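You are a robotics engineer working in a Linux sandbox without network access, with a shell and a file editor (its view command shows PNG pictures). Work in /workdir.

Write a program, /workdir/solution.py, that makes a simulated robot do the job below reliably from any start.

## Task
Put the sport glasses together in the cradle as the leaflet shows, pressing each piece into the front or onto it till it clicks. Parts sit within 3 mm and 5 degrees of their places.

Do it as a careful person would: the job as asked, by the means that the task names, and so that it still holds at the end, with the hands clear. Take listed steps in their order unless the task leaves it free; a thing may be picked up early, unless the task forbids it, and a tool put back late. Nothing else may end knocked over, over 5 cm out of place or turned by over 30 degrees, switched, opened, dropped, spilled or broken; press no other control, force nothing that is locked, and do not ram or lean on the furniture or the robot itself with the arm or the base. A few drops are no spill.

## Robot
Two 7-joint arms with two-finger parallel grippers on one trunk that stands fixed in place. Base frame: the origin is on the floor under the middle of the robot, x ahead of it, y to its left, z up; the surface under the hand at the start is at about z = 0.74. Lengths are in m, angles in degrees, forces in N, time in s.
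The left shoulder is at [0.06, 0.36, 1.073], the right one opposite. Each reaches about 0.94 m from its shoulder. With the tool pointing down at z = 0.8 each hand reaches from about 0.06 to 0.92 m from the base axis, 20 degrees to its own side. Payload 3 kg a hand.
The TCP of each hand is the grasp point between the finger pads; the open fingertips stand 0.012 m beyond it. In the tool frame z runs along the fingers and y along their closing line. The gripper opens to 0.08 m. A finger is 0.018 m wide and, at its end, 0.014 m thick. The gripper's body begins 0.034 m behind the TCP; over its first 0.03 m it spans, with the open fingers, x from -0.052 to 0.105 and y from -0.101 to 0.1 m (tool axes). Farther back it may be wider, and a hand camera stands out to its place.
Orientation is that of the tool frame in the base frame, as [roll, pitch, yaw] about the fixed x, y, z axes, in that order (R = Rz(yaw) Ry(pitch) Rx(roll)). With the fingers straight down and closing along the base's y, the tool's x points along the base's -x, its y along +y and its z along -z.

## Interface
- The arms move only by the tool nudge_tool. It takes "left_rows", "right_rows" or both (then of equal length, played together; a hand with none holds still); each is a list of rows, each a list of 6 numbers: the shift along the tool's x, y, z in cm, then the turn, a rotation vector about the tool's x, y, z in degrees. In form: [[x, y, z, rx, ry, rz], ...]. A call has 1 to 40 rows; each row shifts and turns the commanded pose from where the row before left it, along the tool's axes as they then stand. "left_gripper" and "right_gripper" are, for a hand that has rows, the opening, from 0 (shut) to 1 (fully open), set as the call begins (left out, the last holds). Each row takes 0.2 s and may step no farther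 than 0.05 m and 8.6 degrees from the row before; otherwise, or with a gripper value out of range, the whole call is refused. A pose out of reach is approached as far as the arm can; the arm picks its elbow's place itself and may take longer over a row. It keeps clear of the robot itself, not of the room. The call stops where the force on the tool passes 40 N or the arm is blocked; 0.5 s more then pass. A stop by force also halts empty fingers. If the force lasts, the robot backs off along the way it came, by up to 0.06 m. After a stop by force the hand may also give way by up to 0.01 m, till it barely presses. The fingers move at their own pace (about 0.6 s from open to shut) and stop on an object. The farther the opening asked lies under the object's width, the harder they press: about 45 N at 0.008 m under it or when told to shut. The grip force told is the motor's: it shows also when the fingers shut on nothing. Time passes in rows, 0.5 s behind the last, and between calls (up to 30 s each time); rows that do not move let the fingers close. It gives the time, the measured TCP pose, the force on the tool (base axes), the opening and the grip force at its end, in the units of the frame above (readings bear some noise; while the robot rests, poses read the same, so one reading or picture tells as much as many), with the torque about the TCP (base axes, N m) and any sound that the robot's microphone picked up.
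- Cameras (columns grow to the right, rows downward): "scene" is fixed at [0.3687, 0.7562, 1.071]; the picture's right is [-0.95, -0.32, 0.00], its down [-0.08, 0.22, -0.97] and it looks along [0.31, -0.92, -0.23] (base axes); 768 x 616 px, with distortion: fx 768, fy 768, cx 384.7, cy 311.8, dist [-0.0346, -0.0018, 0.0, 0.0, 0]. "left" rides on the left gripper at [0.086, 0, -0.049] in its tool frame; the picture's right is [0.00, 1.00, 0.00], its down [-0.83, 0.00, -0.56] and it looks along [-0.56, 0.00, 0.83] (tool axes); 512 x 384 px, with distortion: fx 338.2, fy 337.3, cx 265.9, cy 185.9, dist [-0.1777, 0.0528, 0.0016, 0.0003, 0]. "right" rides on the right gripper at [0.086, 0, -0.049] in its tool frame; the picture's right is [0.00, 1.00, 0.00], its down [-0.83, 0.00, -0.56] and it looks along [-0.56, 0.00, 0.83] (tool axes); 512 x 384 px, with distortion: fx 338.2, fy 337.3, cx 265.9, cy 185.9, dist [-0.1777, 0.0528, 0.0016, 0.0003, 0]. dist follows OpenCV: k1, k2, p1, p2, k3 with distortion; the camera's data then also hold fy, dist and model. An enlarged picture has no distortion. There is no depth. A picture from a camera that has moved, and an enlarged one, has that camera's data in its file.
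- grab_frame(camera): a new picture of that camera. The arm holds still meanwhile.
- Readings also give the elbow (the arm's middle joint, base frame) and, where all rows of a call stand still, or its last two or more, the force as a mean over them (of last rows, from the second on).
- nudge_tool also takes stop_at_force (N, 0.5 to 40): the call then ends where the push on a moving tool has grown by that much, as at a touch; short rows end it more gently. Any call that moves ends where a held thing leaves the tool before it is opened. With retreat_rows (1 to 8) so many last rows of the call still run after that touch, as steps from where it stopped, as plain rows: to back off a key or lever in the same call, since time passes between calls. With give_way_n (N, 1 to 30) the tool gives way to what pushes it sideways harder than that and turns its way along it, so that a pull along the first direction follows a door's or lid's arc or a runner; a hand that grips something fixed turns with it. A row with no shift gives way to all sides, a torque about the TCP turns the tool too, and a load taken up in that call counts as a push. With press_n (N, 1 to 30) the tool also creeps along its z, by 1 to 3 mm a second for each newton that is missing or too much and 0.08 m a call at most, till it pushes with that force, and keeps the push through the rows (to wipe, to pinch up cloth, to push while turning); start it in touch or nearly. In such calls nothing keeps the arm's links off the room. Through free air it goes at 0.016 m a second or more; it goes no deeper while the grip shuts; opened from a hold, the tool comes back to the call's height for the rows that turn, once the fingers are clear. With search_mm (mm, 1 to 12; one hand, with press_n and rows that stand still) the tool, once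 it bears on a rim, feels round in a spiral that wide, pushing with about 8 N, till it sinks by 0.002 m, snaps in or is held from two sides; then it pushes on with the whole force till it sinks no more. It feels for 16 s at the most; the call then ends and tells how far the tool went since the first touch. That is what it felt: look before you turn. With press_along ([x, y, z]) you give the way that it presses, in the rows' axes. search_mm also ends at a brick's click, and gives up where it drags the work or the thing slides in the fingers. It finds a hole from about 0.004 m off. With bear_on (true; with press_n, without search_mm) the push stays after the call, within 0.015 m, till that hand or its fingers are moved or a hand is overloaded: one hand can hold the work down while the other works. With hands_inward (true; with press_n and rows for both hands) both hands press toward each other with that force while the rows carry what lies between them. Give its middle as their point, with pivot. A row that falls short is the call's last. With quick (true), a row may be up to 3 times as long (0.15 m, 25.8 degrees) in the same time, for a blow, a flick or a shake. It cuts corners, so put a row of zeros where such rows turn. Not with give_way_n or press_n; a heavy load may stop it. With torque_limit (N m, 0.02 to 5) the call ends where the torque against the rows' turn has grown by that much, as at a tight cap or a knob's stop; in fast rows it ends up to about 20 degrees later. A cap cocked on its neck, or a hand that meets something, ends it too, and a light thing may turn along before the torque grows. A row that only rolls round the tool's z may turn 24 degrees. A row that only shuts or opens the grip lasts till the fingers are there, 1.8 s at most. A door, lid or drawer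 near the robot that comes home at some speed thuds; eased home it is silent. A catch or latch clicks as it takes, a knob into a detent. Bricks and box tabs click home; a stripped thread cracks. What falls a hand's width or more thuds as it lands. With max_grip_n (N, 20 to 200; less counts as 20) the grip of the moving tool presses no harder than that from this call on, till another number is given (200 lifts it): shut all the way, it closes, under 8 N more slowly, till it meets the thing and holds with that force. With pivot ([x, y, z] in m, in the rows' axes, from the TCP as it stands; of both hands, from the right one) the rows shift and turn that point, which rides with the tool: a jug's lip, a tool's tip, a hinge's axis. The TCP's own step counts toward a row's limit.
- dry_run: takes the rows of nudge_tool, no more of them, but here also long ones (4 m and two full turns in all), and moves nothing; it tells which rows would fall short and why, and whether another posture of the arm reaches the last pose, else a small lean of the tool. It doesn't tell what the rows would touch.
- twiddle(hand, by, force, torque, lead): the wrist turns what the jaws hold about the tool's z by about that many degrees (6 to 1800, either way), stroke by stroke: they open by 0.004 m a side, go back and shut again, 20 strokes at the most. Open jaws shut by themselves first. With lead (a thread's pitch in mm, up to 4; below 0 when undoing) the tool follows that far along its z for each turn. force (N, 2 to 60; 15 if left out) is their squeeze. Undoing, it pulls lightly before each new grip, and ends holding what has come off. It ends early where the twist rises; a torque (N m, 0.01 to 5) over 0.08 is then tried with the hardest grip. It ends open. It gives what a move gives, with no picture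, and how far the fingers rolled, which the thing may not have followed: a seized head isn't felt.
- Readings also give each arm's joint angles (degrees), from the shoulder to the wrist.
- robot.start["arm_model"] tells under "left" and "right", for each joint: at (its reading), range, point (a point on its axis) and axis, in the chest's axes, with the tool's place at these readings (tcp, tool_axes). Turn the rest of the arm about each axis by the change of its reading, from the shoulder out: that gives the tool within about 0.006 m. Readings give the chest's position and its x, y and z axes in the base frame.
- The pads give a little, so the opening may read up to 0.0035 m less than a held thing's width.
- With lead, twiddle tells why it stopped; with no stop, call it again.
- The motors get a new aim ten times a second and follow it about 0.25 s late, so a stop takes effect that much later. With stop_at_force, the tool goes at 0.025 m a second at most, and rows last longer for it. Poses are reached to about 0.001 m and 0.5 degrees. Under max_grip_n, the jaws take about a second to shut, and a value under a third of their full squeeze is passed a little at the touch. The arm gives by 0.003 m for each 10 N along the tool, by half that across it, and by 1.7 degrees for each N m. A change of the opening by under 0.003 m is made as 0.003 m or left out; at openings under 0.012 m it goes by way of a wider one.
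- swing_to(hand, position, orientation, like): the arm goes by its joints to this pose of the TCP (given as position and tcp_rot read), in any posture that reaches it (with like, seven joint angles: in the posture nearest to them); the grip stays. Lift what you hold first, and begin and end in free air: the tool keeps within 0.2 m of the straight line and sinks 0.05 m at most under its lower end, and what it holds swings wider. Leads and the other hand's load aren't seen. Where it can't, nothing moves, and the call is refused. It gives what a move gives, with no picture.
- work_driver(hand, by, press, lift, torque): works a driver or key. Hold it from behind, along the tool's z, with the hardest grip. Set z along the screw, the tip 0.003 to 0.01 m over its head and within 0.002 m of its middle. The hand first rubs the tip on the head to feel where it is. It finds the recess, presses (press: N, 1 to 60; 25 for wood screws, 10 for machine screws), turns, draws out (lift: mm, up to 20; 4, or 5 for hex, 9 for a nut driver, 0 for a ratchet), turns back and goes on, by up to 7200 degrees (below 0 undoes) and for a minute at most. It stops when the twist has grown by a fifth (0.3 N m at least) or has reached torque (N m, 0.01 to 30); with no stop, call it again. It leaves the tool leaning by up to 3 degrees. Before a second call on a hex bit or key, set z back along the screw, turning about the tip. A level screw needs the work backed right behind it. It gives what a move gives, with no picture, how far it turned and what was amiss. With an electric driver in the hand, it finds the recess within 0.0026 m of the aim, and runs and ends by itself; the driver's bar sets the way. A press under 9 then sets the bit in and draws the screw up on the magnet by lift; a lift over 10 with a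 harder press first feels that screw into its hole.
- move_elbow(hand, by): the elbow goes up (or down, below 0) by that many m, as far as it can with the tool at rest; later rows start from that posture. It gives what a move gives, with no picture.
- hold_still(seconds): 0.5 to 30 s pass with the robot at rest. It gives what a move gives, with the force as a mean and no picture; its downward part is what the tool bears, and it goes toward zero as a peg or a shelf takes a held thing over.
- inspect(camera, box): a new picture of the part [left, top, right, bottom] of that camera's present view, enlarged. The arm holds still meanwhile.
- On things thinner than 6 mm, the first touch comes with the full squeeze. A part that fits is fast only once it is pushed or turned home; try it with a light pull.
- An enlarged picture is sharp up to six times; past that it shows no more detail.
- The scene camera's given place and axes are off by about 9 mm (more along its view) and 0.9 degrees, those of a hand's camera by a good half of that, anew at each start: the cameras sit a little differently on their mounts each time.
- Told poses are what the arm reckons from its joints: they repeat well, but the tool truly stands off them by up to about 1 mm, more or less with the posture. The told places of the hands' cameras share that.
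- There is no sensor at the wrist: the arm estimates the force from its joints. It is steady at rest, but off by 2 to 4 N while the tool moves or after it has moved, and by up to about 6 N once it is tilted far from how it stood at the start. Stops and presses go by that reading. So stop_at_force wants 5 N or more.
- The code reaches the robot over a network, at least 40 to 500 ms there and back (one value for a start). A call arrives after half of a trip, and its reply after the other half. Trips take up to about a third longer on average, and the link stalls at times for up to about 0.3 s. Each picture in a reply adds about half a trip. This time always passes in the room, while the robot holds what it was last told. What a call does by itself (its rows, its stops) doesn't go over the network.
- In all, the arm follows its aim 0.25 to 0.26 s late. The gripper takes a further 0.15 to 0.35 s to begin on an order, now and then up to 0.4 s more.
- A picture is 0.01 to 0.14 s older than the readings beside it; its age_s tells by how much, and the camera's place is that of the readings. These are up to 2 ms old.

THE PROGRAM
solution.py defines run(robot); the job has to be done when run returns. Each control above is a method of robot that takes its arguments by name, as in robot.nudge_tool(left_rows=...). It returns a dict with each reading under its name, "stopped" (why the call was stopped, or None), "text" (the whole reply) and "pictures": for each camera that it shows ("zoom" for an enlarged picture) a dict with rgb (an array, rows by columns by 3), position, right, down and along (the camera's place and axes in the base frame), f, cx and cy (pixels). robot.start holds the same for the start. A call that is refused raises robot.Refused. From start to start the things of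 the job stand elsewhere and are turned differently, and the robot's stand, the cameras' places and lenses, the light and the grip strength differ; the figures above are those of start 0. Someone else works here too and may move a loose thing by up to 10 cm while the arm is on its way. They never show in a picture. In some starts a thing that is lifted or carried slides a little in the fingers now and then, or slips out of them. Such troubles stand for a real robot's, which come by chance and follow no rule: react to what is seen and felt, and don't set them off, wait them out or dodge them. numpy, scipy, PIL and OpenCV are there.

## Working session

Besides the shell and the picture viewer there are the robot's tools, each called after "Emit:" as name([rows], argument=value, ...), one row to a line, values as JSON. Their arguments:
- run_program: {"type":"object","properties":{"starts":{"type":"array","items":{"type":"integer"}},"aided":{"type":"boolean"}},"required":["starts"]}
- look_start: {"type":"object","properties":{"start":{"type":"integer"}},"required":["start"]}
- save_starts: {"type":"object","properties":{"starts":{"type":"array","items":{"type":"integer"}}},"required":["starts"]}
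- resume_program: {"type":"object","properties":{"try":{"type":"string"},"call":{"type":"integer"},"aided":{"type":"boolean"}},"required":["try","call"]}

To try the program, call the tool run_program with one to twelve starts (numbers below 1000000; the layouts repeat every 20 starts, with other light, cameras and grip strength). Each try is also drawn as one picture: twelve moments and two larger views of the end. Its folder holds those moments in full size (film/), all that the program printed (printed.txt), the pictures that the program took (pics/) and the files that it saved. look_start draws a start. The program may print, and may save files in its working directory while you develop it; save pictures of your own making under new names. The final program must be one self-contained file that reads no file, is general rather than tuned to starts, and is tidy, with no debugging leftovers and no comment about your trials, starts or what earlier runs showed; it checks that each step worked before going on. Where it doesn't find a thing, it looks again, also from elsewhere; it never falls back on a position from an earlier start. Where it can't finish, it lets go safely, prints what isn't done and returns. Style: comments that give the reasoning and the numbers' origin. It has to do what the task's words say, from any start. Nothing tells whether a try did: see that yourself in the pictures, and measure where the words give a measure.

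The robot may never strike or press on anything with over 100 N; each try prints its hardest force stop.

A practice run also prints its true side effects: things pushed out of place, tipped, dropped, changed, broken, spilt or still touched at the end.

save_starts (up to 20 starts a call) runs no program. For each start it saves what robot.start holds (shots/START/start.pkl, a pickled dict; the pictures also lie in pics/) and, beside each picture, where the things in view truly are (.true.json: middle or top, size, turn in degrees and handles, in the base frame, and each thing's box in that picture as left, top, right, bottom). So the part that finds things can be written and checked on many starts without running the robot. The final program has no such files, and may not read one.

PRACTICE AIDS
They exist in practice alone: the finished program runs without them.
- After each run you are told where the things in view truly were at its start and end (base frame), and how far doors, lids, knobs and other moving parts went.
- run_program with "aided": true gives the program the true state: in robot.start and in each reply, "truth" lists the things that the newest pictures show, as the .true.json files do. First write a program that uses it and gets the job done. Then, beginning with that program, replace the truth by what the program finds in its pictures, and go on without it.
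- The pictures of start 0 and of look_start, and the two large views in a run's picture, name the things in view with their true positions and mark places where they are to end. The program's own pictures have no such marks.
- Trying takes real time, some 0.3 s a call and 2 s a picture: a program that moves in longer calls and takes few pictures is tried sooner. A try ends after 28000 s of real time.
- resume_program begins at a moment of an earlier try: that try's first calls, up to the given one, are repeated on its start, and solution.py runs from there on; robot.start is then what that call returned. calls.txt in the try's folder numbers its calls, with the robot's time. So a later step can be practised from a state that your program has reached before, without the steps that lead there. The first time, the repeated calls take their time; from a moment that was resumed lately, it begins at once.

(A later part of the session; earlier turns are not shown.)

```bash
cd /workdir/dev && cat arm.py kit.py parts.py
```

```text
# ---------------------------------------------------------------- the arms

class Trouble(Exception):
    """A step did not work."""


class Lost(Exception):
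    """The job can't be finished."""


TIP = 12.2          # the fingertips beyond the TCP
FINGER = 9.0        # half a finger's width
UPRIGHT = pose_of((0, 0, 0), np.array([[0, -1, 0], [-1, 0, 0], [0, 0, -1.0]]))


def attitude(yaw=0.0, tilt=0.0, lean=0.0):
    """The tool's axes. With all zero the fingers point down and close along x, and the camera is
    on the robot's side. Tilt turns about the closing line, raising the camera."""
    return turn(z=yaw) @ UPRIGHT @ turn(x=lean) @ turn(y=tilt)


def angles_of(T):
    """Yaw, tilt and lean of a tool pose."""
    spin, lean, tilt = Rotation.from_matrix((UPRIGHT.T @ T)[:3, :3]).as_euler("ZXY", degrees=True)
    return np.array([-spin, tilt, lean])


class Arm:
    """One arm with its camera. Its poses are in the kit's frame, as this arm has measured it."""

    def __init__(self, robot, side, readings):
        self.robot, self.side, self.readings = robot, side, readings
        self.sign = 1 if side == "left" else -1
        # Until the board is found: the stated table height, straight ahead of the robot.
        self.kit = shift(600, 0, 749) @ turn(z=-90)
        self.aim = self.pose()
        self.rests = 1
        self.clicks = 0
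        self.opening = self.width()
        told = robot.start["pictures"][side]
        axes = Rotation.from_matrix(np.column_stack([told["right"], told["down"], told["along"]])).as_matrix()
        self.mount = inv(self.kit @ self.aim) @ pose_of(np.asarray(told["position"]) * 1000, axes)
        self.lens = dict(told)
        self.white = 1.0
        chest = np.array(readings["chest position"])
        self.base = 1000 * (chest + robot.start["arm_model"][side]["point"][0])

    # -- readings

    def pose(self):
        axes = Rotation.from_euler("xyz", self.readings[self.side + "_tcp_rot"], degrees=True).as_matrix()
        return inv(self.kit) @ pose_of(np.array(self.readings[self.side + "_position"]) * 1000, axes)

    def width(self):
        return self.readings[self.side + "_width"] * 1000

    def force(self):
        return self.kit[:3, :3].T @ self.readings[self.side + "_wrist_force"]

    def rebase(self, kit):
        """Take `kit`, given in the present frame, as the new frame."""
        self.kit = self.kit @ kit
        self.aim = inv(kit) @ self.aim

    # -- reach

    def shoulder(self):
        return apply(inv(self.kit), self.base)

    def facing(self, point):
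        """The yaw at which the camera is on the shoulder's side of a point."""
        return heading(np.asarray(point)[:2] - self.shoulder()[:2]) - 90

    def twist(self, T):
        """About how far the last joint is from the middle of its range (-209 to 119 degrees)."""
        return (angles_of(T)[0] - self.facing(T[:3, 3]) + 45 * self.sign + 180) % 360 - 180

    def wrist(self, T):
        """The pose of the last link: 207 mm behind the TCP, with x toward the shoulder."""
        at = apply(T, (0, 0, -207))
        side = unit(np.cross(T[:3, 2], (self.shoulder() - at) * (1, 1, 0)))
        return pose_of(at, np.column_stack([np.cross(side, T[:3, 2]), side, T[:3, 2]]))

    def strain(self, T):
        """A rough cost of a pose, infinite if it is clearly out of reach. The stretched arm has its
        wrist joint, which lies 88 mm beside the tool's axis, 719 mm from the shoulder."""
        stretch = np.linalg.norm(apply(self.wrist(T), (88, 0, 0)) - self.shoulder())
        twist = self.twist(T)
        slant = np.degrees(np.arccos(min(-T[2, 2], 1)))
        if not 260 < stretch < 706 or abs(twist) > 150 or slant > 61:
            return np.inf
        return ((max(stretch - 650, 0) / 40) ** 2 + (twist / 150) ** 4 + ((twist - 45 * self.sign) / 200) ** 2
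                + (slant / 70) ** 2 + (slant / 60) ** 6)

    def boxes(self, T, opening, load=()):
        return [*(T @ np.array([*fingers(opening), *HAND, *load])), self.wrist(T) @ box(-55, 135, -70, 70, -60, 55)]

    def reaches(self, *goals):
        poses = [T for A, B in zip((self.aim,) + goals, goals) for T in self.line(A, B, 400, 45)]
        try:
            reply = self.robot.dry_run(**{self.side + "_rows": self.rows(self.aim, poses)})
        except self.robot.Refused:
            return False
        return not any("fall short" in key for key in reply)

    def line(self, A, B, step=45.0, angle=8.0):
        """Poses from A to B, turning the way round that the last joint allows."""
        ends = [np.r_[T[:3, 3], self.twist(T) + self.facing(T[:3, 3]) - 45 * self.sign, angles_of(T)[1:]]
                for T in (A, B)]
        change = ends[1] - ends[0]
        turned = np.linalg.norm(change[3:]) + 0.3 * min(abs(change[3]), abs(change[4]))
        count = int(max(np.linalg.norm(change[:3]) / step, turned / angle)) + 1
        return [pose_of(q[:3], attitude(*q[3:])) for q in np.linspace(*ends, count + 1)[1:]]

    @staticmethod
    def rows(start, poses):
        steps = [inv(A) @ B for A, B in zip([start] + poses, poses)]
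        return [[float(v) for v in np.r_[D[:3, 3] / 10, rotvec(D)]] for D in steps]

    # -- moves

    def play(self, poses, opening=None, **options):
        """Go through the poses, and keep track of the pose that the robot then aims at."""
        if opening is not None:
            self.opening = opening
            options[self.side + "_gripper"] = float(opening / 80)
        for first in range(0, len(poses), 40):
            batch = poses[first:first + 40]
            reply = self.robot.nudge_tool(**{self.side + "_rows": self.rows(self.aim, batch)}, **options)
            self.readings.update(reply)
            self.clicks += any(sound in str(reply.get("heard")) for sound in ("snap", "click"))
            if reply["stopped"] or "press_n" in options:
                self.aim, self.rests = self.pose(), 0
                break
            self.aim = batch[-1]
        return reply

    def move(self, *goals, opening=None, step=45.0):
        """Go through free air by straight lines."""
        poses = [T for A, B in zip((self.aim,) + goals, goals) for T in self.line(A, B, step)]
        reply = self.play(poses, opening)
        if reply["stopped"]:
            raise Trouble("the %s arm was stopped: %s" % (self.side, reply["stopped"]))
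        # The aim itself can't be read: it is the mean of where the tool comes to rest about it.
        self.rests += 1
        miss = inv(self.aim) @ self.pose()
        self.aim = self.aim @ small(np.r_[miss[:3, 3], rotvec(miss)] / min(self.rests, 5))

    def creep(self, goal, stops, point=(0, 0, TIP)):
        """Go by stops toward a goal. Friction leaves the tool some 0.5 mm off its aim, so make up at
        each for how far a point of the tool has missed the last. Gives the aim that meets the goal."""
        fix = np.eye(4)
        for T in stops:
            self.move(fix @ T, step=max(gap(self.aim, T)[0] / 3, 1))
            now = self.pose()
            righted = pose_of((0, 0, 0), T @ inv(now)) if T is stops[0] else np.eye(4)
            fix = shift(*apply(T, point) - apply(righted @ now, point)) @ righted @ self.aim @ inv(T)
        return fix @ goal

    def touch(self, goal, force=5.0):
        """Go slowly toward a goal till the push has grown by a force. Gives what is left of the way."""
        start = self.aim
        way = unit(goal[:3, 3] - start[:3, 3])
        if self.play(self.line(start, goal, 0.8), stop_at_force=force)["stopped"]:
            # The robot now aims at the point of the line to which the tool has come.
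            self.aim = shift(*way * (way @ (self.pose()[:3, 3] - start[:3, 3]))) @ start
        return way @ (goal[:3, 3] - self.aim[:3, 3])

    def jaws(self, opening, **options):
        """Open or shut, and wait till the fingers stand."""
        self.play([self.aim] * 4, opening, **options)
        for _ in range(4):
            before = self.width()
            self.play([self.aim])
            if abs(self.width() - before) < 0.3:
                break

    # -- pictures

    def viewpoint(self, point, distance, yaw=0.0, tilt=0.0):
        """The tool's pose that has a point in the middle of the picture."""
        axes = attitude(yaw, tilt)
        return pose_of(np.asarray(point) - apply(axes @ self.mount, (0, 0, distance)), axes)

    def picture(self, points=None, margin=4.0):
        """A whole picture, or one enlarged round the points."""
        tool = self.pose()
        if points is None:
            picture = self.robot.grab_frame(camera=self.side)["pictures"][self.side]
        else:
            whole = View(self.lens, tool, self.mount)
            size = np.array(whole.rgb.shape[1::-1])
            pixels = whole.project(points)
            low, high = pixels.min(0), pixels.max(0)
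            span = high - low + 2 * margin * whole.scale(np.mean(points, axis=0))
            half = size * np.clip(np.max(span / size), 1 / 6, 0.98) / 2     # sharp up to six times
            middle = np.clip((low + high) / 2, half, size - half)
            box = [int(round(v)) for v in np.r_[middle - half, middle + half]]
            picture = self.robot.inspect(camera=self.side, box=box)["pictures"]["zoom"]
        view = View(picture, tool, self.mount, self.white)
        for side in (1, -1):
            inner = self.width() / 2
            view.hide(apply(tool, block(-FINGER, FINGER, inner, inner + 15, -7, TIP) * (1, side, 1)))
            view.hide(apply(tool, block(-11, 11, inner + 8, inner + 28, -36, -5) * (1, side, 1)))
        return view


# ---------------------------------------------------------------- finding the kit

BOARD = (-265, 265, -195, 145)
TABLE, SLAB = -9.0, 14.0
CRADLE = [Outline([rectangle(-94.7, 94.7, -44.7, 44.7, 12)], coolness, 0.03, weight=0.1),
          Outline([rectangle(-85, 85, -35, 39, SLAB)], brightness, 0.05)]


def from_above(view, x, y, z):
    """The view redrawn on the level z over the grid x by y, and where it shows anything."""
    grid = np.stack([*np.meshgrid(x, y), np.full((len(y), len(x)), float(z))], -1)
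    pixels = view.project(grid)
    return sample(view.rgb, pixels), view.shows(pixels)


def find_board(view):
    """Match a colour sketch of the board (wood on blue, with the grey cradle) to a view."""
    cell = 3.0
    grid = np.arange(-600, 600, cell)
    rgb, shown = from_above(view, grid, grid, 6)
    seen = np.clip(coolness(rgb), -0.15, 0.05)
    seen = np.where(shown, seen - seen[shown].mean(), 0).astype(np.float32)
    near = np.arange(-360, 360.1, cell)
    best = (-np.inf, None)
    for yaw in np.arange(-30, 30.1, 1.5):
        x, y = np.moveaxis(np.stack(np.meshgrid(near, near), -1) @ turn(z=yaw)[:2, :2], -1, 0)

        def inside(x0, x1, y0, y1, rim=0):
            return (x > x0 - rim) & (x < x1 + rim) & (y > y0 - rim) & (y < y1 + rim)

        cradle = (-95, 95, -45, 45)
        sketch = (1.0 * inside(*BOARD, 20) - 2.0 * inside(*BOARD) + 1.0 * inside(*BOARD, -20)
                  + 6.0 * inside(*cradle) - 3.0 * inside(*cradle, 25))
        _, score, _, at = cv2.minMaxLoc(cv2.matchTemplate(seen, sketch.astype(np.float32), cv2.TM_CCORR))
        if score > best[0]:
            best = score, shift(grid[at[0]] + 360, grid[at[1]] + 360) @ turn(z=yaw)
    return best[1]


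def locate_kit(arm):
    """Find the board from high up, trying several places."""
    for x, y in ((-80, -170), (-200, -120), (60, -120), (-80, -260), (-80, -30)):
        arm.move(pose_of((x, y, 320), attitude()), opening=80)
        view = arm.picture()
        kit, share, _ = fit([view], CRADLE[:1], find_board(view), (10, 10, 0.01, 0.01, 0.01, 3), 12)
        if share > 0.6:
            return kit
    raise Trouble("the cradle was not found")


def calibrate(arm):
    """Look at the cradle from several sides: only the true mount of the camera makes the views agree.
    They tell little of its height, so that is felt."""
    ahead = arm.facing((0, 0))
    views = []
    for yaw, tilt, distance in ((0, -20, 230), (45, -8, 230), (10, 12, 220), (-45, -8, 230), (-90, 0, 230),
                                (-65, -20, 260), (25, -20, 260)):
        arm.move(arm.viewpoint((0, 0, SLAB), distance, ahead + arm.sign * yaw, tilt), opening=80)
        views.append(arm.picture(block(-95, 95, -45, 45, 0, SLAB), 12))
        if len(views) >= 5:
            kit, share, mount = fit(views, CRADLE[:1], np.eye(4), (15, 15, 8, 0.1, 0.1, 2), 16,
                                    mount=arm.mount, mount_spread=(8, 8, 8, 1, 1, 1))
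            if share > 0.6:
                break
    else:
        raise Trouble("the %s camera could not be calibrated" % arm.side)
    kit, _, mount = fit(views, CRADLE, kit, (3, 3, 3, 0.1, 0.1, 1), 2, mount=mount, mount_spread=(3, 3, 3, 1, 1, 1))

    on_slab = kit @ pose_of((-40 * arm.sign, 5, SLAB + TIP), attitude())
    arm.move(raised(on_slab, 60), opening=0)
    for _ in range(3):
        arm.move(raised(on_slab, 8), step=20)
        arm.touch(raised(on_slab, -9))
        rise = arm.pose()[2, 3] - on_slab[2, 3]
        if abs(rise) < 4:
            break
    else:
        raise Trouble("the cradle was not felt where it was seen")
    kit, _, arm.mount = fit(views, CRADLE, raised(kit, rise), (1, 1, 0, 0.1, 0.1, 1), 2,
                            mount=raised(mount, -rise), mount_spread=(1, 1, 1, 1, 1, 1))
    arm.move(raised(on_slab, 180), opening=80)
    slab = apply(kit, [rectangle(-x, x, 0, 22, SLAB) for x in range(5, 60, 5)])
    white = np.median([sample(view.rgb, view.project(slab, view.tool @ arm.mount)) for view in views], (0, 1, 2))
    arm.white = white / white.mean()
    arm.rebase(kit)


# ---------------------------------------------------------------- the parts

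def prism(loop, z0, z1):
    return np.vstack([np.c_[loop, np.full(len(loop), float(z))] for z in (z0, z1)])


def grown(loop, by):
    along = np.roll(loop, -1, 0) - loop
    along /= np.linalg.norm(along, axis=1)[:, None]
    along += np.roll(along, 1, 0)
    return loop + by * along[:, ::-1] * (1, -1) / np.linalg.norm(along, axis=1)[:, None]


LENS = np.array([
    (21.3, -16.2), (22.5, -13.8), (24, -8.6), (25.6, 3.5), (26, 9.4), (25.8, 13.9), (25.2, 17), (24.3, 17.9),
    (21.8, 19.1), (16, 20.05), (6, 20.5), (-4, 20.55), (-13, 20.25), (-18, 19.9), (-23, 19), (-25.2, 17.8),
    (-25.95, 15.2), (-25.7, 10), (-24.8, 4), (-23, -4.4), (-21.4, -9.5), (-19.6, -13.6), (-17.9, -15.9),
    (-15.6, -17.75), (-12.8, -19), (-8.8, -19.9), (-2.5, -20.5), (4.5, -20.55), (11, -20.2), (15.8, -19.3),
    (19.3, -18)])
HALF_FRONT = [block(-1, 70, 19, 27.45, 0, 4.45), block(60, 70, -16.8, 20, 0, 4.45),
              prism(grown(LENS, 4.05) + (37.2, -2.9), 0, 4.45),
              rounded_block((8.9, 44.2, 12.5), 1.8) + (70.55, 5.3, 6.25), block(26, 42, 22.3, 24.3, 4, 10.2)]


def free_edges(p):
    """Which points of the front's outline no fitted piece can hide or mimic."""
    return (p[:, 1] > 22) | (p[:, 1] < -16) | (abs(p[:, 0]) > 71) | (p[:, 1] < 2) & (abs(p[:, 0]) < 30)


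def section(x, y, z, thick, wide, bevel=0.8):
    return np.vstack([rectangle(-thick / 2, thick / 2, bevel - wide / 2, wide / 2 - bevel, 0),
                      rectangle(bevel - thick / 2, thick / 2 - bevel, -wide / 2, wide / 2, 0)]) + (x, y, z)


SHAFT = [section(0, 0, 8, 3.9, 11.1), section(1.35, 0, 58.6, 3.6, 10), section(-2.45, -2, 89.8, 3.6, 8.5),
         section(-6.9, -6, 108.5, 3.6, 7)]
STUB = np.vstack([section(-6.9, -6, 108, 3.5, 5.6, 0), section(-6.9, -6, 129.4, 3.5, 5.6, 0),
                  section(-6.9, -6, 130.2, 1.9, 4, 0)])
TEMPLE = [block(-1.95, 1.95, -4, 4, 0.3, 8.5), *map(np.vstack, zip(SHAFT, SHAFT[1:])), STUB]
SHIELD = [block(-1.45, 1.45, -6, 6, 0.3, 8.6),
          prism([(9, 8.2), (-12, 8.2), (-12, 19.3), (-9.7, 24), (-2.5, 37.1), (1.5, 40.1), (5, 41.2), (8, 40.7),
                 (9, 38.5)], -1.45, 1.45)[:, [2, 0, 1]]]


class Piece:
    """A piece of the kit.
    solids   convex bodies that give its outline, each by its corners
    bulk     boxes round it, 1 mm wider; by default one box round all
    holds    boxes whose faces along the given axis the jaws may take, each with a cost
    mate, seat, travel   what it goes into, its pose there and the length of the way in
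    let_go   how far above the seat the hand must get it; below 0, it has room to slide in the jaws
    top      where to press on it
    hole     the size of the hole in its foot, if it looks the same either way up"""

    def __init__(self, name, colour, solids, bulk=None, holds=(), pose=None, side=1, mate=None, seat=(0, 0, 0),
                 travel=6.0, let_go=-2.0, top=None, hole=None, wobble=0.0, squeeze=200, only=None):
        mirror = np.diag([side, 1, 1, 1.0])
        self.name, self.colour, self.mate, self.hole = name, colour, mate, hole
        self.travel, self.let_go, self.wobble, self.squeeze = travel, let_go, wobble, squeeze
        self.solids = [apply(mirror, solid) for solid in solids]
        self.outlines = [Outline(self.solids, colour.feature, colour.least, only=only)]
        self.corners = np.vstack(self.solids)
        low, high = self.corners.min(0), self.corners.max(0)
        self.middle, self.size = (low + high) / 2, high - low
        self.bulk = mirror @ np.array(bulk) if bulk else np.array([box(*np.c_[low, high].ravel())])
        self.holds = [(axis, mirror @ faces, cost) for axis, faces, cost in holds]
        self.seat = shift(*apply(mirror, seat))
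        self.foot = np.array([0, 0, low[2]])
        self.top = apply(mirror, top or (0, 0, high[2]))
        self.lies = pose            # where it was last seen or put
        self.sure = pose is not None
        self.fast = False           # clicked in
        self.failed = []            # tool poses at which a grip has come to nothing

    def pose(self):
        return self.home() if self.fast else self.lies

    def home(self):
        return self.mate.pose() @ self.seat


def the_kit():
    """The cradle, and the pieces in the leaflet's order. Sizes and the places of the board's fixed
    stands were measured in calibrated pictures; the pads and ear grips may lie anywhere."""
    pins = [box(u - r, u + r, v - r, v + r, SLAB, 20) for u, v, r in ((13, 34.3, 4), (79, 8, 4), (60, -25, 4), (0, -17, 7))]
    cradle = Piece("cradle", WHITE, [block(-95, 95, -45, 45, 0, SLAB)], pose=np.eye(4),
                   bulk=[box(-96, 96, -46, 46, 0, 12), box(-86, 86, -36, 40, 0, SLAB), *mirrored(pins)])
    cradle.outlines = CRADLE
    front = Piece("front", RED, [solid * (side, 1, 1) for solid in HALF_FRONT for side in (1, -1)],
                  bulk=mirrored([box(0, 70, -28.5, 28.5, 0, 4.45), box(65.1, 76, -17.8, 28.4, 0, 12.5),
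                                 box(25, 43, 21.3, 25.3, 0, 10.5), box(8.5, 13.5, -7.5, -2.5, 0, 10.6)]),
                  holds=[(0, faces, 0) for faces in mirrored([box(66.1, 75, -2, 12, 5, 12)])],
                  pose=shift(-172.3, 99.8, 12), mate=cradle, seat=(0, 3, SLAB), let_go=-0.7, only=free_edges)
    sides = (-1, 1)
    lenses = [Piece("lens", BLUE, [prism(LENS, -1, 1)], holds=[(1, box(-8, 10, -20.5, 20.5, -1, 1), 0)],
                    pose=shift(-185 + 42.5 * side, -16.3, 15), side=side, mate=front, seat=(37.2, -2.9, 2.6),
                    travel=2.85, let_go=3.2, squeeze=20) for side in sides]
    nose_pads = [Piece("nose pad", WHITE, [rounded_block((7.2, 15, 10.9), 3.1)],
                       holds=[(0, box(-3.6, 3.6, -4.4, 4.4, -5.3, 5.3), 0), (1, box(0, 0, -7.5, 7.5, -5.3, 5.3), 0.3),
                              (2, box(-3.3, 3.3, -6, 6, -5.5, 5.5), 0)],
                       side=side, mate=front, seat=(11, -4.95, 9.95), hole=(3.2, 3.2)) for side in sides]
    brow_pads = [Piece("brow pad", BLACK, [rounded_block((43.8, 8, 10.8), 2.4)],
                       holds=[(0, box(-22, 22, -1, 1, -5.3, 5.3), 0.3), (1, box(-8, 8, -4, 4, -5.3, 5.3), 0),
                              (2, box(-10, 10, -3.8, 3.8, -5.5, 5.5), 0)],
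                       side=side, mate=front, seat=(34, 23.3, 9.95), hole=(16, 2.2)) for side in sides]
    shields = [Piece("side shield", BLACK, SHIELD, bulk=[box(-2.5, 2.5, -13, 10, 0, 41.2)],
                     holds=[(0, box(-1.45, 1.45, -6, 8, 22, 36), 0), (1, box(-1.4, 1.4, -12, 9, 9, 19), 2)],
                     pose=shift(185 + 42.5 * side, 15.5, 2.2), side=side, mate=front, seat=(70.5, -5.9, 4.5),
                     travel=8, top=(0, 5, 41.2), wobble=2) for side in sides]
    temples = [Piece("temple", RED, TEMPLE,
                     bulk=[box(-3, 4.2, -6.5, 6.5, 0, 60), box(-5.3, 4.2, -7.3, 6, 60, 90),
                           box(-9.7, 0.4, -10.5, 3.3, 90, 108), box(-9.7, -4.1, -9.8, -2.2, 108, 130.2)],
                     holds=[(axis, box(-8.65, -5.15, -8.8, -3.2, 114, 125), 0.5 * axis) for axis in (0, 1)],
                     pose=shift(185 + 42.5 * side, 95.5, 2.3), side=side, mate=front, seat=(70.5, 16.6, 4.5),
                     travel=8, top=(-6.9, -6, 130.2), wobble=3) for side in sides]
    ear_grips = [Piece("ear grip", YELLOW, [rounded_block((8.4, 11.8, 29.8), 3.2)],
                       holds=[(0, box(-4.2, 4.2, -2.7, 2.7, -9, 9), 0), (1, box(-0.8, 0.8, -6, 6, -9, 9), 0),
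                              (2, box(-3.5, 3.5, -5, 5, -15, 15), 0.5)],
                       side=side, mate=temple, seat=(-6.9, -6, 123), travel=22, hole=(3.6, 5.8))
                 for side, temple in zip(sides, temples)]
    return cradle, [front, *lenses, *nose_pads, *brow_pads, *shields, *temples, *ear_grips]


def stand(u, v, wide, deep, high):
    return [box(x - wide / 2 - 1, x + wide / 2 + 1, v - deep / 2 - 1, v + deep / 2 + 1, 0, high) for x in u]


GROUND = [box(-400, 900, -330, 600, -60, TABLE), box(*BOARD, -20, 0)]
# The stands of the front, lenses, shields, temples and ear grips; the jobs next door on the left and right.
FIXTURES = [*stand((-240.5, -104.5), 100, 10, 76, 12), *stand((-227.5, -142.5), -16, 26, 26, 13.5),
            *stand((142.5, 227.5), 15.5, 21, 37, 10), *stand((142.5, 227.5), 95.5, 25, 33, 20),
            *stand((142.5, 227.5), -57, 6, 8, 14), box(-900, -335, -60, 400, TABLE, 110),
            box(320, 900, 270, 500, TABLE, 260)]
```

```bash
cd /workdir/dev && cat bench.py plan.py
```

```text
# ---------------------------------------------------------------- getting about

HOVER = 45.0        # the height over a grip or a place from which the hand looks and comes down
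LEVEL = np.array([(turn(z=yaw) @ face)[:3, :3] for yaw in range(0, 360, 4)
                  for face in (turn(), turn(x=90), turn(x=180), turn(x=-90), turn(y=90), turn(y=-90))])
ASKEW = Rotation.from_quat(np.random.default_rng(0).normal(size=(8000, 4))).as_matrix()


def levelled(T):
    """The nearest attitude with one axis upright."""
    axis = T[:3, np.argmax(np.abs(T[2, :3]))]
    hinge = np.cross(axis * np.sign(axis[2]), (0, 0, 1))
    return turn(*unit(hinge) * np.degrees(np.arcsin(np.linalg.norm(hinge)))) @ pose_of((0, 0, 0), T)


class Bench:
    """What is known of the workplace, and the moves and looks in it. One arm works at a time."""

    def __init__(self, robot):
        readings = dict(robot.start)
        self.arms = [Arm(robot, side, readings) for side in ("left", "right")]
        self.cradle, self.pieces = the_kit()
        self.leaflet = shift(0, 165, TABLE)     # its foot; till it is measured, right behind the board
        self.held, self.hold = None, None       # the piece in the hand, and its pose in the tool's frame
        self.overview = []

    def set_up(self):
        left, right = self.arms
        right.move(self.parking(right))
        left.rebase(locate_kit(left))
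        calibrate(left)
        right.rebase(inv(right.kit) @ left.kit)
        self.use(right)
        calibrate(right)
        self.survey(0)
        foot = Outline([rectangle(-200, 170, 0, 100, 0)], warmth, 0.03, only=lambda p: p[:, 1] < 1)
        view = self.arm.picture()
        found = [fit([view], [foot], shift(0, v, TABLE), (0, 30, 0, 0, 0, 8), 35) for v in (190, 230)]
        leaflet, share, _ = max(found, key=lambda f: f[1])
        if share > 0.5:
            self.leaflet = leaflet

    @staticmethod
    def parking(arm):
        return pose_of((-400 * arm.sign, -250, 450), attitude())

    def known(self, but=None):
        return [piece for piece in (self.cradle, *self.pieces)
                if piece.lies is not None and piece is not but and piece is not self.held]

    def room(self, but=None):
        """All that a hand has to keep clear of, but for the other hand."""
        leaflet = self.leaflet @ turn(x=-30) @ box(-260, 240, -5, 40, 0, 310)
        return np.array([*GROUND, *FIXTURES, leaflet, *(b for p in self.known(but) for b in p.pose() @ p.bulk)])

    def route(self, arm, goal, opening):
        """The lowest free way to a pose: up, across and down."""
        other = self.arms[arm is self.arms[0]]
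        room = [*self.room(), *other.boxes(self.parking(other), 80)]
        load = self.hold @ self.held.bulk if self.held else ()

        def air(A, B):
            return clearance([b for T in [A] + arm.line(A, B, 10, 4) for b in arm.boxes(T, opening, load)], room)[0]

        for height in (0, 70, 110, 170, 230, 300):
            up, over = (raised(T, max(height - T[2, 3], 0)) for T in (arm.aim, goal))
            if air(over, goal) < 0:
                break
            if air(up, over) > 8 and arm.reaches(up, over, goal):
                return up, over, goal
        return None

    def use(self, arm):
        if arm is not self.arm:
            self.go(self.arm, self.parking(self.arm))
            self.arm = arm

    def go(self, arm, goal, opening=None):
        way = self.route(arm, goal, arm.width() if opening is None else opening)
        if way is None:
            raise Trouble("the %s arm finds no way" % arm.side)
        self.use(arm)
        if opening is not None and abs(opening - arm.width()) > 3:
            arm.move(way[0])
            arm.play([arm.aim] * 3, opening)
        arm.move(*way)

    # -- looking

    def without_others(self, view, piece):
        """A view with the floor, the leaflet and other things of the piece's colour ruled out."""
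        view = copy.copy(view)
        ground = view.on_level(np.indices(view.hidden.shape[::-1]).T, TABLE)
        behind = apply(inv(self.leaflet), ground)
        view.hidden = view.hidden | ((ground[..., 0] < -295) | (ground[..., 1] < -225)
                                     | (behind[..., 1] > -3) & (behind[..., 0] < 205))
        for other in self.known(piece):
            if other.colour is piece.colour and other.sure:
                for solid in other.solids:
                    view.hide(apply(other.pose(), solid), 3 * view.scale(other.pose()[:3, 3]).clip(1, 10))
        return view

    def survey(self, turn_no):
        """Take pictures of all the table, from another place at each turn."""
        aside, yaw = ((40, 0), (-120, 0), (200, 0), (0, 25), (80, -25))[turn_no]
        arm = self.arms[aside > 0] if abs(aside) > 100 else self.arm
        self.overview = []
        for aim, row in ((-70, -115), (60, 105)):
            self.go(arm, arm.viewpoint((aside, aim, 0), 500, yaw, 10), 80)
            self.overview += [arm.picture(rectangle(u - 130, u + 130, row - 120, row + 120, 0))
                              for u in (-180, 50, 280) if abs(u - aside) < 350]

    def sightings(self, piece):
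        """Places where the overview shows about as much of the piece's colour as it has, the likeliest first."""
        found = []
        for view in self.overview:
            scale = view.scale(view.on_level(np.array(view.hidden.shape[::-1]) / 2, 0))
            for patch in blobs(self.without_others(view, piece), piece.colour, 3.2 * scale):
                place = view.on_level(patch.mean(0), 2)
                area = cv2.contourArea(cv2.convexHull(patch)) / view.scale(place) ** 2
                odd = abs(np.log((area + 1) / np.prod(np.sort(piece.size)[1:])))
                if odd < 1.3 and place[0] < 480 and place[1] < 260:
                    found.append((odd, place))
        places = []
        for _, place in sorted(found, key=lambda f: f[0]):
            if all(np.linalg.norm(place - other) > 20 for other in places):
                places.append(place)
        return places[:4]

    def look(self, piece, place, earlier=(), axis=None):
        """An enlarged picture of a place with nothing in the way, from another side than the earlier
        ones, and along an axis if one is given."""
        radius = np.linalg.norm(piece.size) / 2
        room = self.room(piece)
        options = []
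        for arm, yaw, tilt, distance in itertools.product(self.arms, range(0, 360, 30), (-18, 0, 20), (160, 230, 320)):
            T = arm.viewpoint(place, distance, yaw, tilt)
            camera = T @ arm.mount
            cost = arm.strain(T) + distance / 60 + abs(tilt + 10) / 40 + 1.5 * (arm is not self.arm)
            if cost < np.inf and clearance(arm.boxes(T, arm.width()), room)[0] > 8:
                ray = camera @ box(-1, 1, -1, 1, 30, distance - 6)
                cost += 8 * np.mean(clearance([ray], room, AROUND * radius * 0.7, 1) < 0)
                cost += sum(12 * max(camera[:3, 2] @ view.pose[:3, 2] - 0.6, 0) for view in earlier)
                cost += 0 if axis is None else 25 * max(0.65 - abs(camera[:3, 2] @ axis), 0)
                options.append((cost, arm, T))
        for _, arm, T in sorted(options, key=lambda option: option[0])[:20]:
            if self.route(arm, T, arm.width()):
                self.go(arm, T)
                return arm.picture(place + block(-1, 1, -1, 1, -0.3, 0.3) * (radius + 4))
        raise Trouble("the %s can't be looked at" % piece.name)

    def measure(self, piece, place):
        """Find out whether and how a piece lies at a place."""
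        views, patches, axis = [], [], None
        for _ in range(5):
            view = self.without_others(self.look(piece, place, views, axis), piece)
            scale, pixel = view.scale(place), tuple(view.project(place))
            near = [patch for patch in blobs(view, piece.colour, 2 * scale)
                    if cv2.pointPolygonTest(cv2.convexHull(patch), pixel, True) > -8 * scale]
            if not near:
                return False
            views.append(view)
            patches.append(max(near, key=cv2.contourArea))
            if len(views) < 3:
                continue
            found = []
            for attitudes, count, tilt in ((LEVEL, 8, 0), (ASKEW, 12, 10)):
                for guess in guesses(views[-3:], patches[-3:], piece.corners, attitudes, count):
                    T, share, _ = fit(views[-3:], piece.outlines, guess, (2, 2, 2, tilt, tilt, 10), 3)
                    found.append((share - 0.08 * (tilt > 0), T))    # two more freedoms fit a little better anyway
            share, T = max(found, key=lambda f: f[0])
            if share < 0.35:
                return False
            place, axis = apply(T, piece.middle), T[:3, 2] if piece.hole else None
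            if piece.hole:
                T = hole_down(piece, T, views)
            if share > 0.6 and T is not None:
                piece.lies, piece.sure = T, True
                return True
        return False

    def find(self, piece):
        """Look for a piece where it was last, then all over the table."""
        if piece.lies is not None:
            if self.measure(piece, apply(piece.lies, piece.middle)):
                return
            piece.lies, self.overview = None, []
        for turn_no in range(6):
            if any(self.measure(piece, place) for place in self.sightings(piece)):
                return
            if turn_no < 5:
                self.survey(turn_no)
        raise Lost("the %s was not found" % piece.name)

    def check(self, piece, view=None):
        """Measure anew, from where the hand is, a piece that should lie about where it was."""
        if view is None:
            view = self.arm.picture(apply(piece.lies, piece.corners), 8)
        view = self.without_others(view, piece)
        for solid in self.held.solids if self.held else ():
            view.hide(apply(view.tool @ self.hold, solid), 8)
        spread = (3, 3, 0, piece.wobble, piece.wobble, 4)
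        T, share, _ = max((fit([view], piece.outlines, piece.lies, spread, reach) for reach in (2, 4, 9)),
                          key=lambda f: f[1])
        piece.sure = share > 0.5
        if piece.sure:
            piece.lies = T
        return piece.sure


def hole_down(piece, T, views):
    """Of the two poses with the same outline, the one with the hole at the foot, or None if no view
    shows an end. A hole is under 0.65 as bright as the face round it, a plain face over 0.9."""
    view = max(views, key=lambda view: abs(unit(view.pose[:3, 3] - T[:3, 3]) @ T[:3, 2]))
    facing = unit(view.pose[:3, 3] - T[:3, 3]) @ T[:3, 2]
    if abs(facing) < (0.45 if len(views) < 4 else 0.25):
        return None
    face = fit([view], piece.outlines, T, (1, 1, 1, 0, 0, 0), 2)[0] @ shift(z=np.sign(facing) * piece.size[2] / 2)
    grid = np.array([(x, y, 0) for x, y in itertools.product(np.linspace(-0.4, 0.4, 7), repeat=2)])
    long = np.argmax(piece.size[:2])
    beside = np.eye(3)[long] * (piece.size[long] + piece.hole[long] + 1) / 4
    hole, *rim = (np.percentile(sample(view.rgb, view.project(apply(face, points))).mean(-1), 30)
                  for points in (grid * (*piece.hole, 0), grid + beside, grid - beside))
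    return T @ turn(x=180) if (hole < 0.8 * min(rim)) == (facing > 0) else T


# ---------------------------------------------------------------- choosing a grip

Plan = namedtuple("Plan", "arm grip width opening goal")
Grip = namedtuple("Grip", "pose width opening offsets costs")
OFFSETS = np.array([(x, 0, z) for x in np.arange(-16, 16.1, 0.5) for z in np.arange(-17, 0, 0.5)])


def grips(piece, pose, room, lean):
    """The free grips on a piece. Each has a tool pose in the piece's frame, and the offsets from it at
    which the pads still bite, with a cost that grows as they cover less of the faces."""
    room = np.array([*room, *pose @ piece.bulk])
    for axis, faces, dislike in piece.holds:
        width = 2 * abs(faces[axis, axis])
        points = np.insert(list(itertools.product(np.linspace(-1, 1, 9), repeat=2)), axis, 0, 1) @ faces[:3, :3]
        for closing, angle in itertools.product((np.eye(3)[axis], -np.eye(3)[axis]), range(0, 360, 5)):
            ahead = np.roll(closing, 1)
            G = shift(*faces[:3, 3]) @ turn(*closing * angle)
            G[:3, :3] = G[:3, :3] @ np.column_stack([np.cross(closing, ahead), closing, ahead])
            T = pose @ G
            if T[2, 2] > -np.cos(np.radians(lean)):
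                continue
            x, _, z = np.moveaxis(points @ G[:3, :3] - OFFSETS[:, None], -1, 0)
            bite = np.minimum(FINGER - np.abs(x), FINGER - np.abs(z - TIP + FINGER)).clip(0)
            good = bite.max(1) > min(1.9, 0.6 * piece.size.min())
            offsets, costs = OFFSETS[good], dislike - 2 * np.log(np.sqrt(bite[good]).mean(1))
            for air in (6, 2.5):
                opening = width + 2 * air
                free = clearance(T @ np.array([*fingers(opening), *fingers(width + 3), *HAND]), room,
                                 offsets @ T[:3, :3].T, 1) > 0.25
                if free.any():
                    yield Grip(G, width, opening, offsets[free], costs[free] + (air < 6))
                offsets, costs = offsets[~free], costs[~free]
                if not len(offsets):
                    break


def resting(piece, spot, axes):
    """The pose of a piece with its middle over a spot and its lowest point on the board."""
    T = pose_of((0, 0, 0), axes)
    return shift(*spot - apply(T, piece.middle)[:2], 0.3 - apply(T, piece.corners)[:, 2].min()) @ T


def transfer(bench, piece, pose, goals, lean=56):
    """The best way to take a piece from a pose to one of some goals, each with a cost, in one grip."""
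    room = bench.room(piece)
    options = []
    for grip in grips(piece, pose, room, lean):
        start = pose @ grip.pose
        again = 2 * sum(gap(start, T)[0] < 25 and gap(start, T)[1] < 20 for T in piece.failed)
        for arm in bench.arms:
            effort = arm.strain(start) + again + 0.3 * (arm is not bench.arm)
            for cost, goal in goals if effort < np.inf else ():
                end = goal @ grip.pose
                if end[2, 2] < -0.4 and abs(end[2, 1]) < 0.2:
                    cost += effort + arm.strain(end)
                    options.append((cost + grip.costs.min(), cost, arm, grip, goal))
    # The first figure is the least an option can cost; the true one is worked out when it heads the queue.
    queue = [(option[0], k, None) for k, option in enumerate(options) if option[0] < np.inf]
    heapq.heapify(queue)
    refused = []
    while queue and len(refused) < 25:
        _, k, offset = heapq.heappop(queue)
        _, cost, arm, grip, goal = options[k]
        if offset is None:
            end = goal @ grip.pose
            hand = [*arm.boxes(end, grip.width + 6), *end @ np.array(fingers(grip.width))]
            costs = np.where(clearance(hand, room, grip.offsets @ end[:3, :3].T, 1) > 0.25, grip.costs, np.inf)
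            if costs.min() < np.inf:
                heapq.heappush(queue, (cost + costs.min(), k, grip.offsets[np.argmin(costs)]))
            continue
        start, end = (T @ grip.pose @ shift(*offset) for T in (pose, goal))
        if clearance([b for h in range(0, 121, 20) for b in arm.boxes(raised(start, h), grip.opening)], room)[0] < 0:
            continue
        if arm.reaches(raised(start, HOVER), start, raised(start, HOVER), raised(end, HOVER), end):
            correction = inv(pose) @ piece.lies
            return Plan(arm, inv(piece.lies) @ start, grip.width, grip.opening, goal @ correction)
        refused.append(k)
    return None


def free_spots(bench, piece):
    """Two places on the empty front of the board, near its middle and far from loose pieces."""
    others = [other.pose()[:2, 3] for other in bench.known(piece)]
    spots = [np.array([u, v]) for u in range(-200, 201, 40) for v in (-155, -120)]
    spots.sort(key=lambda spot: 0.15 * abs(spot[0]) + 0.2 * spot[1]
               - min(110, *(np.linalg.norm(spot - other) for other in others)))
    return spots[0], next(spot for spot in spots if np.linalg.norm(spot - spots[0]) > 70)


def plan_step(bench, piece):
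    """The next grip on a piece, and whether it takes it to its seat. If none does, the piece is
    stood on its foot on the board; failing that, laid there so that the next grip can do so."""
    pose, level = piece.lies, levelled(piece.lies)
    flat = gap(level, pose)[1] < 6
    lowest = apply(pose, piece.corners)[:, 2].min()
    on_board = flat and abs(lowest) < 2.5
    if on_board and piece.hole:
        pose = piece.lies = raised(resting(piece, pose[:2, 3], level), -0.3)
    elif lowest < TABLE or on_board and lowest < 0:
        pose = piece.lies = raised(pose, (0 if on_board else TABLE) - lowest)

    seats = [(0, raised(piece.home(), piece.let_go) @ turn(z=yaw)) for yaw in ((0, 180) if piece.hole else (0,))]
    plan = transfer(bench, piece, pose, seats)
    if plan:
        return plan, True

    # The hand can't lean by a full right angle. But a pad falls over only from 32 degrees on,
    # so it may be let go 13 degrees short.
    hinge = np.eye(3)[np.argmax(piece.size[:2])]
    tips = [(0, turn()), (0.5, turn(*13 * hinge)), (0.5, turn(*-13 * hinge))]
    places = [(0.3 * k, spot, turn(z=yaw)) for k, spot in enumerate(free_spots(bench, piece))
              for yaw in range(0, 360, 45)]
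    if piece.hole and piece.size[2] < 15 and on_board and abs(level[2, 2]) < 0.5:
        plan = transfer(bench, piece, pose, [(cost + extra, resting(piece, spot, yaw @ tip))
                                             for cost, spot, yaw in places for extra, tip in tips])
        if plan:
            return plan, False

    goals = [(cost + 6, resting(piece, spot, yaw @ level)) for cost, spot, yaw in places]
    if piece.size[2] > piece.size.min() and level[2, 2] < 0.5:
        room = bench.room(piece)
        for (cost, spot, yaw), way in itertools.product(places, (90, -90)):
            axes = yaw @ turn(*way * hinge)
            leaning = pose_of((*spot, 16), attitude(heading(axes[:3, 2]) - 90, 45))
            cost += min(4, *(arm.strain(leaning) + 4 * (clearance(arm.boxes(leaning, 56), room)[0] < 0)
                             for arm in bench.arms))
            goals += [(cost + extra, resting(piece, spot, axes @ tip))
                      for extra, tip in tips[:3 if level[2, 2] < -0.5 else 1]]
    # If no grip is square to the piece, one nearly so will do: the jaws turn it as they shut.
    for axes in (pose, level, *(turn(z=yaw) @ level for yaw in (20, -20, 40, -40))):
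        taken = pose_of(apply(pose, piece.middle), axes) @ shift(*-piece.middle)
        plan = transfer(bench, piece, taken, goals)
        if plan:
            return plan, False
    raise Trouble("no grip on the %s is free" % piece.name)
```

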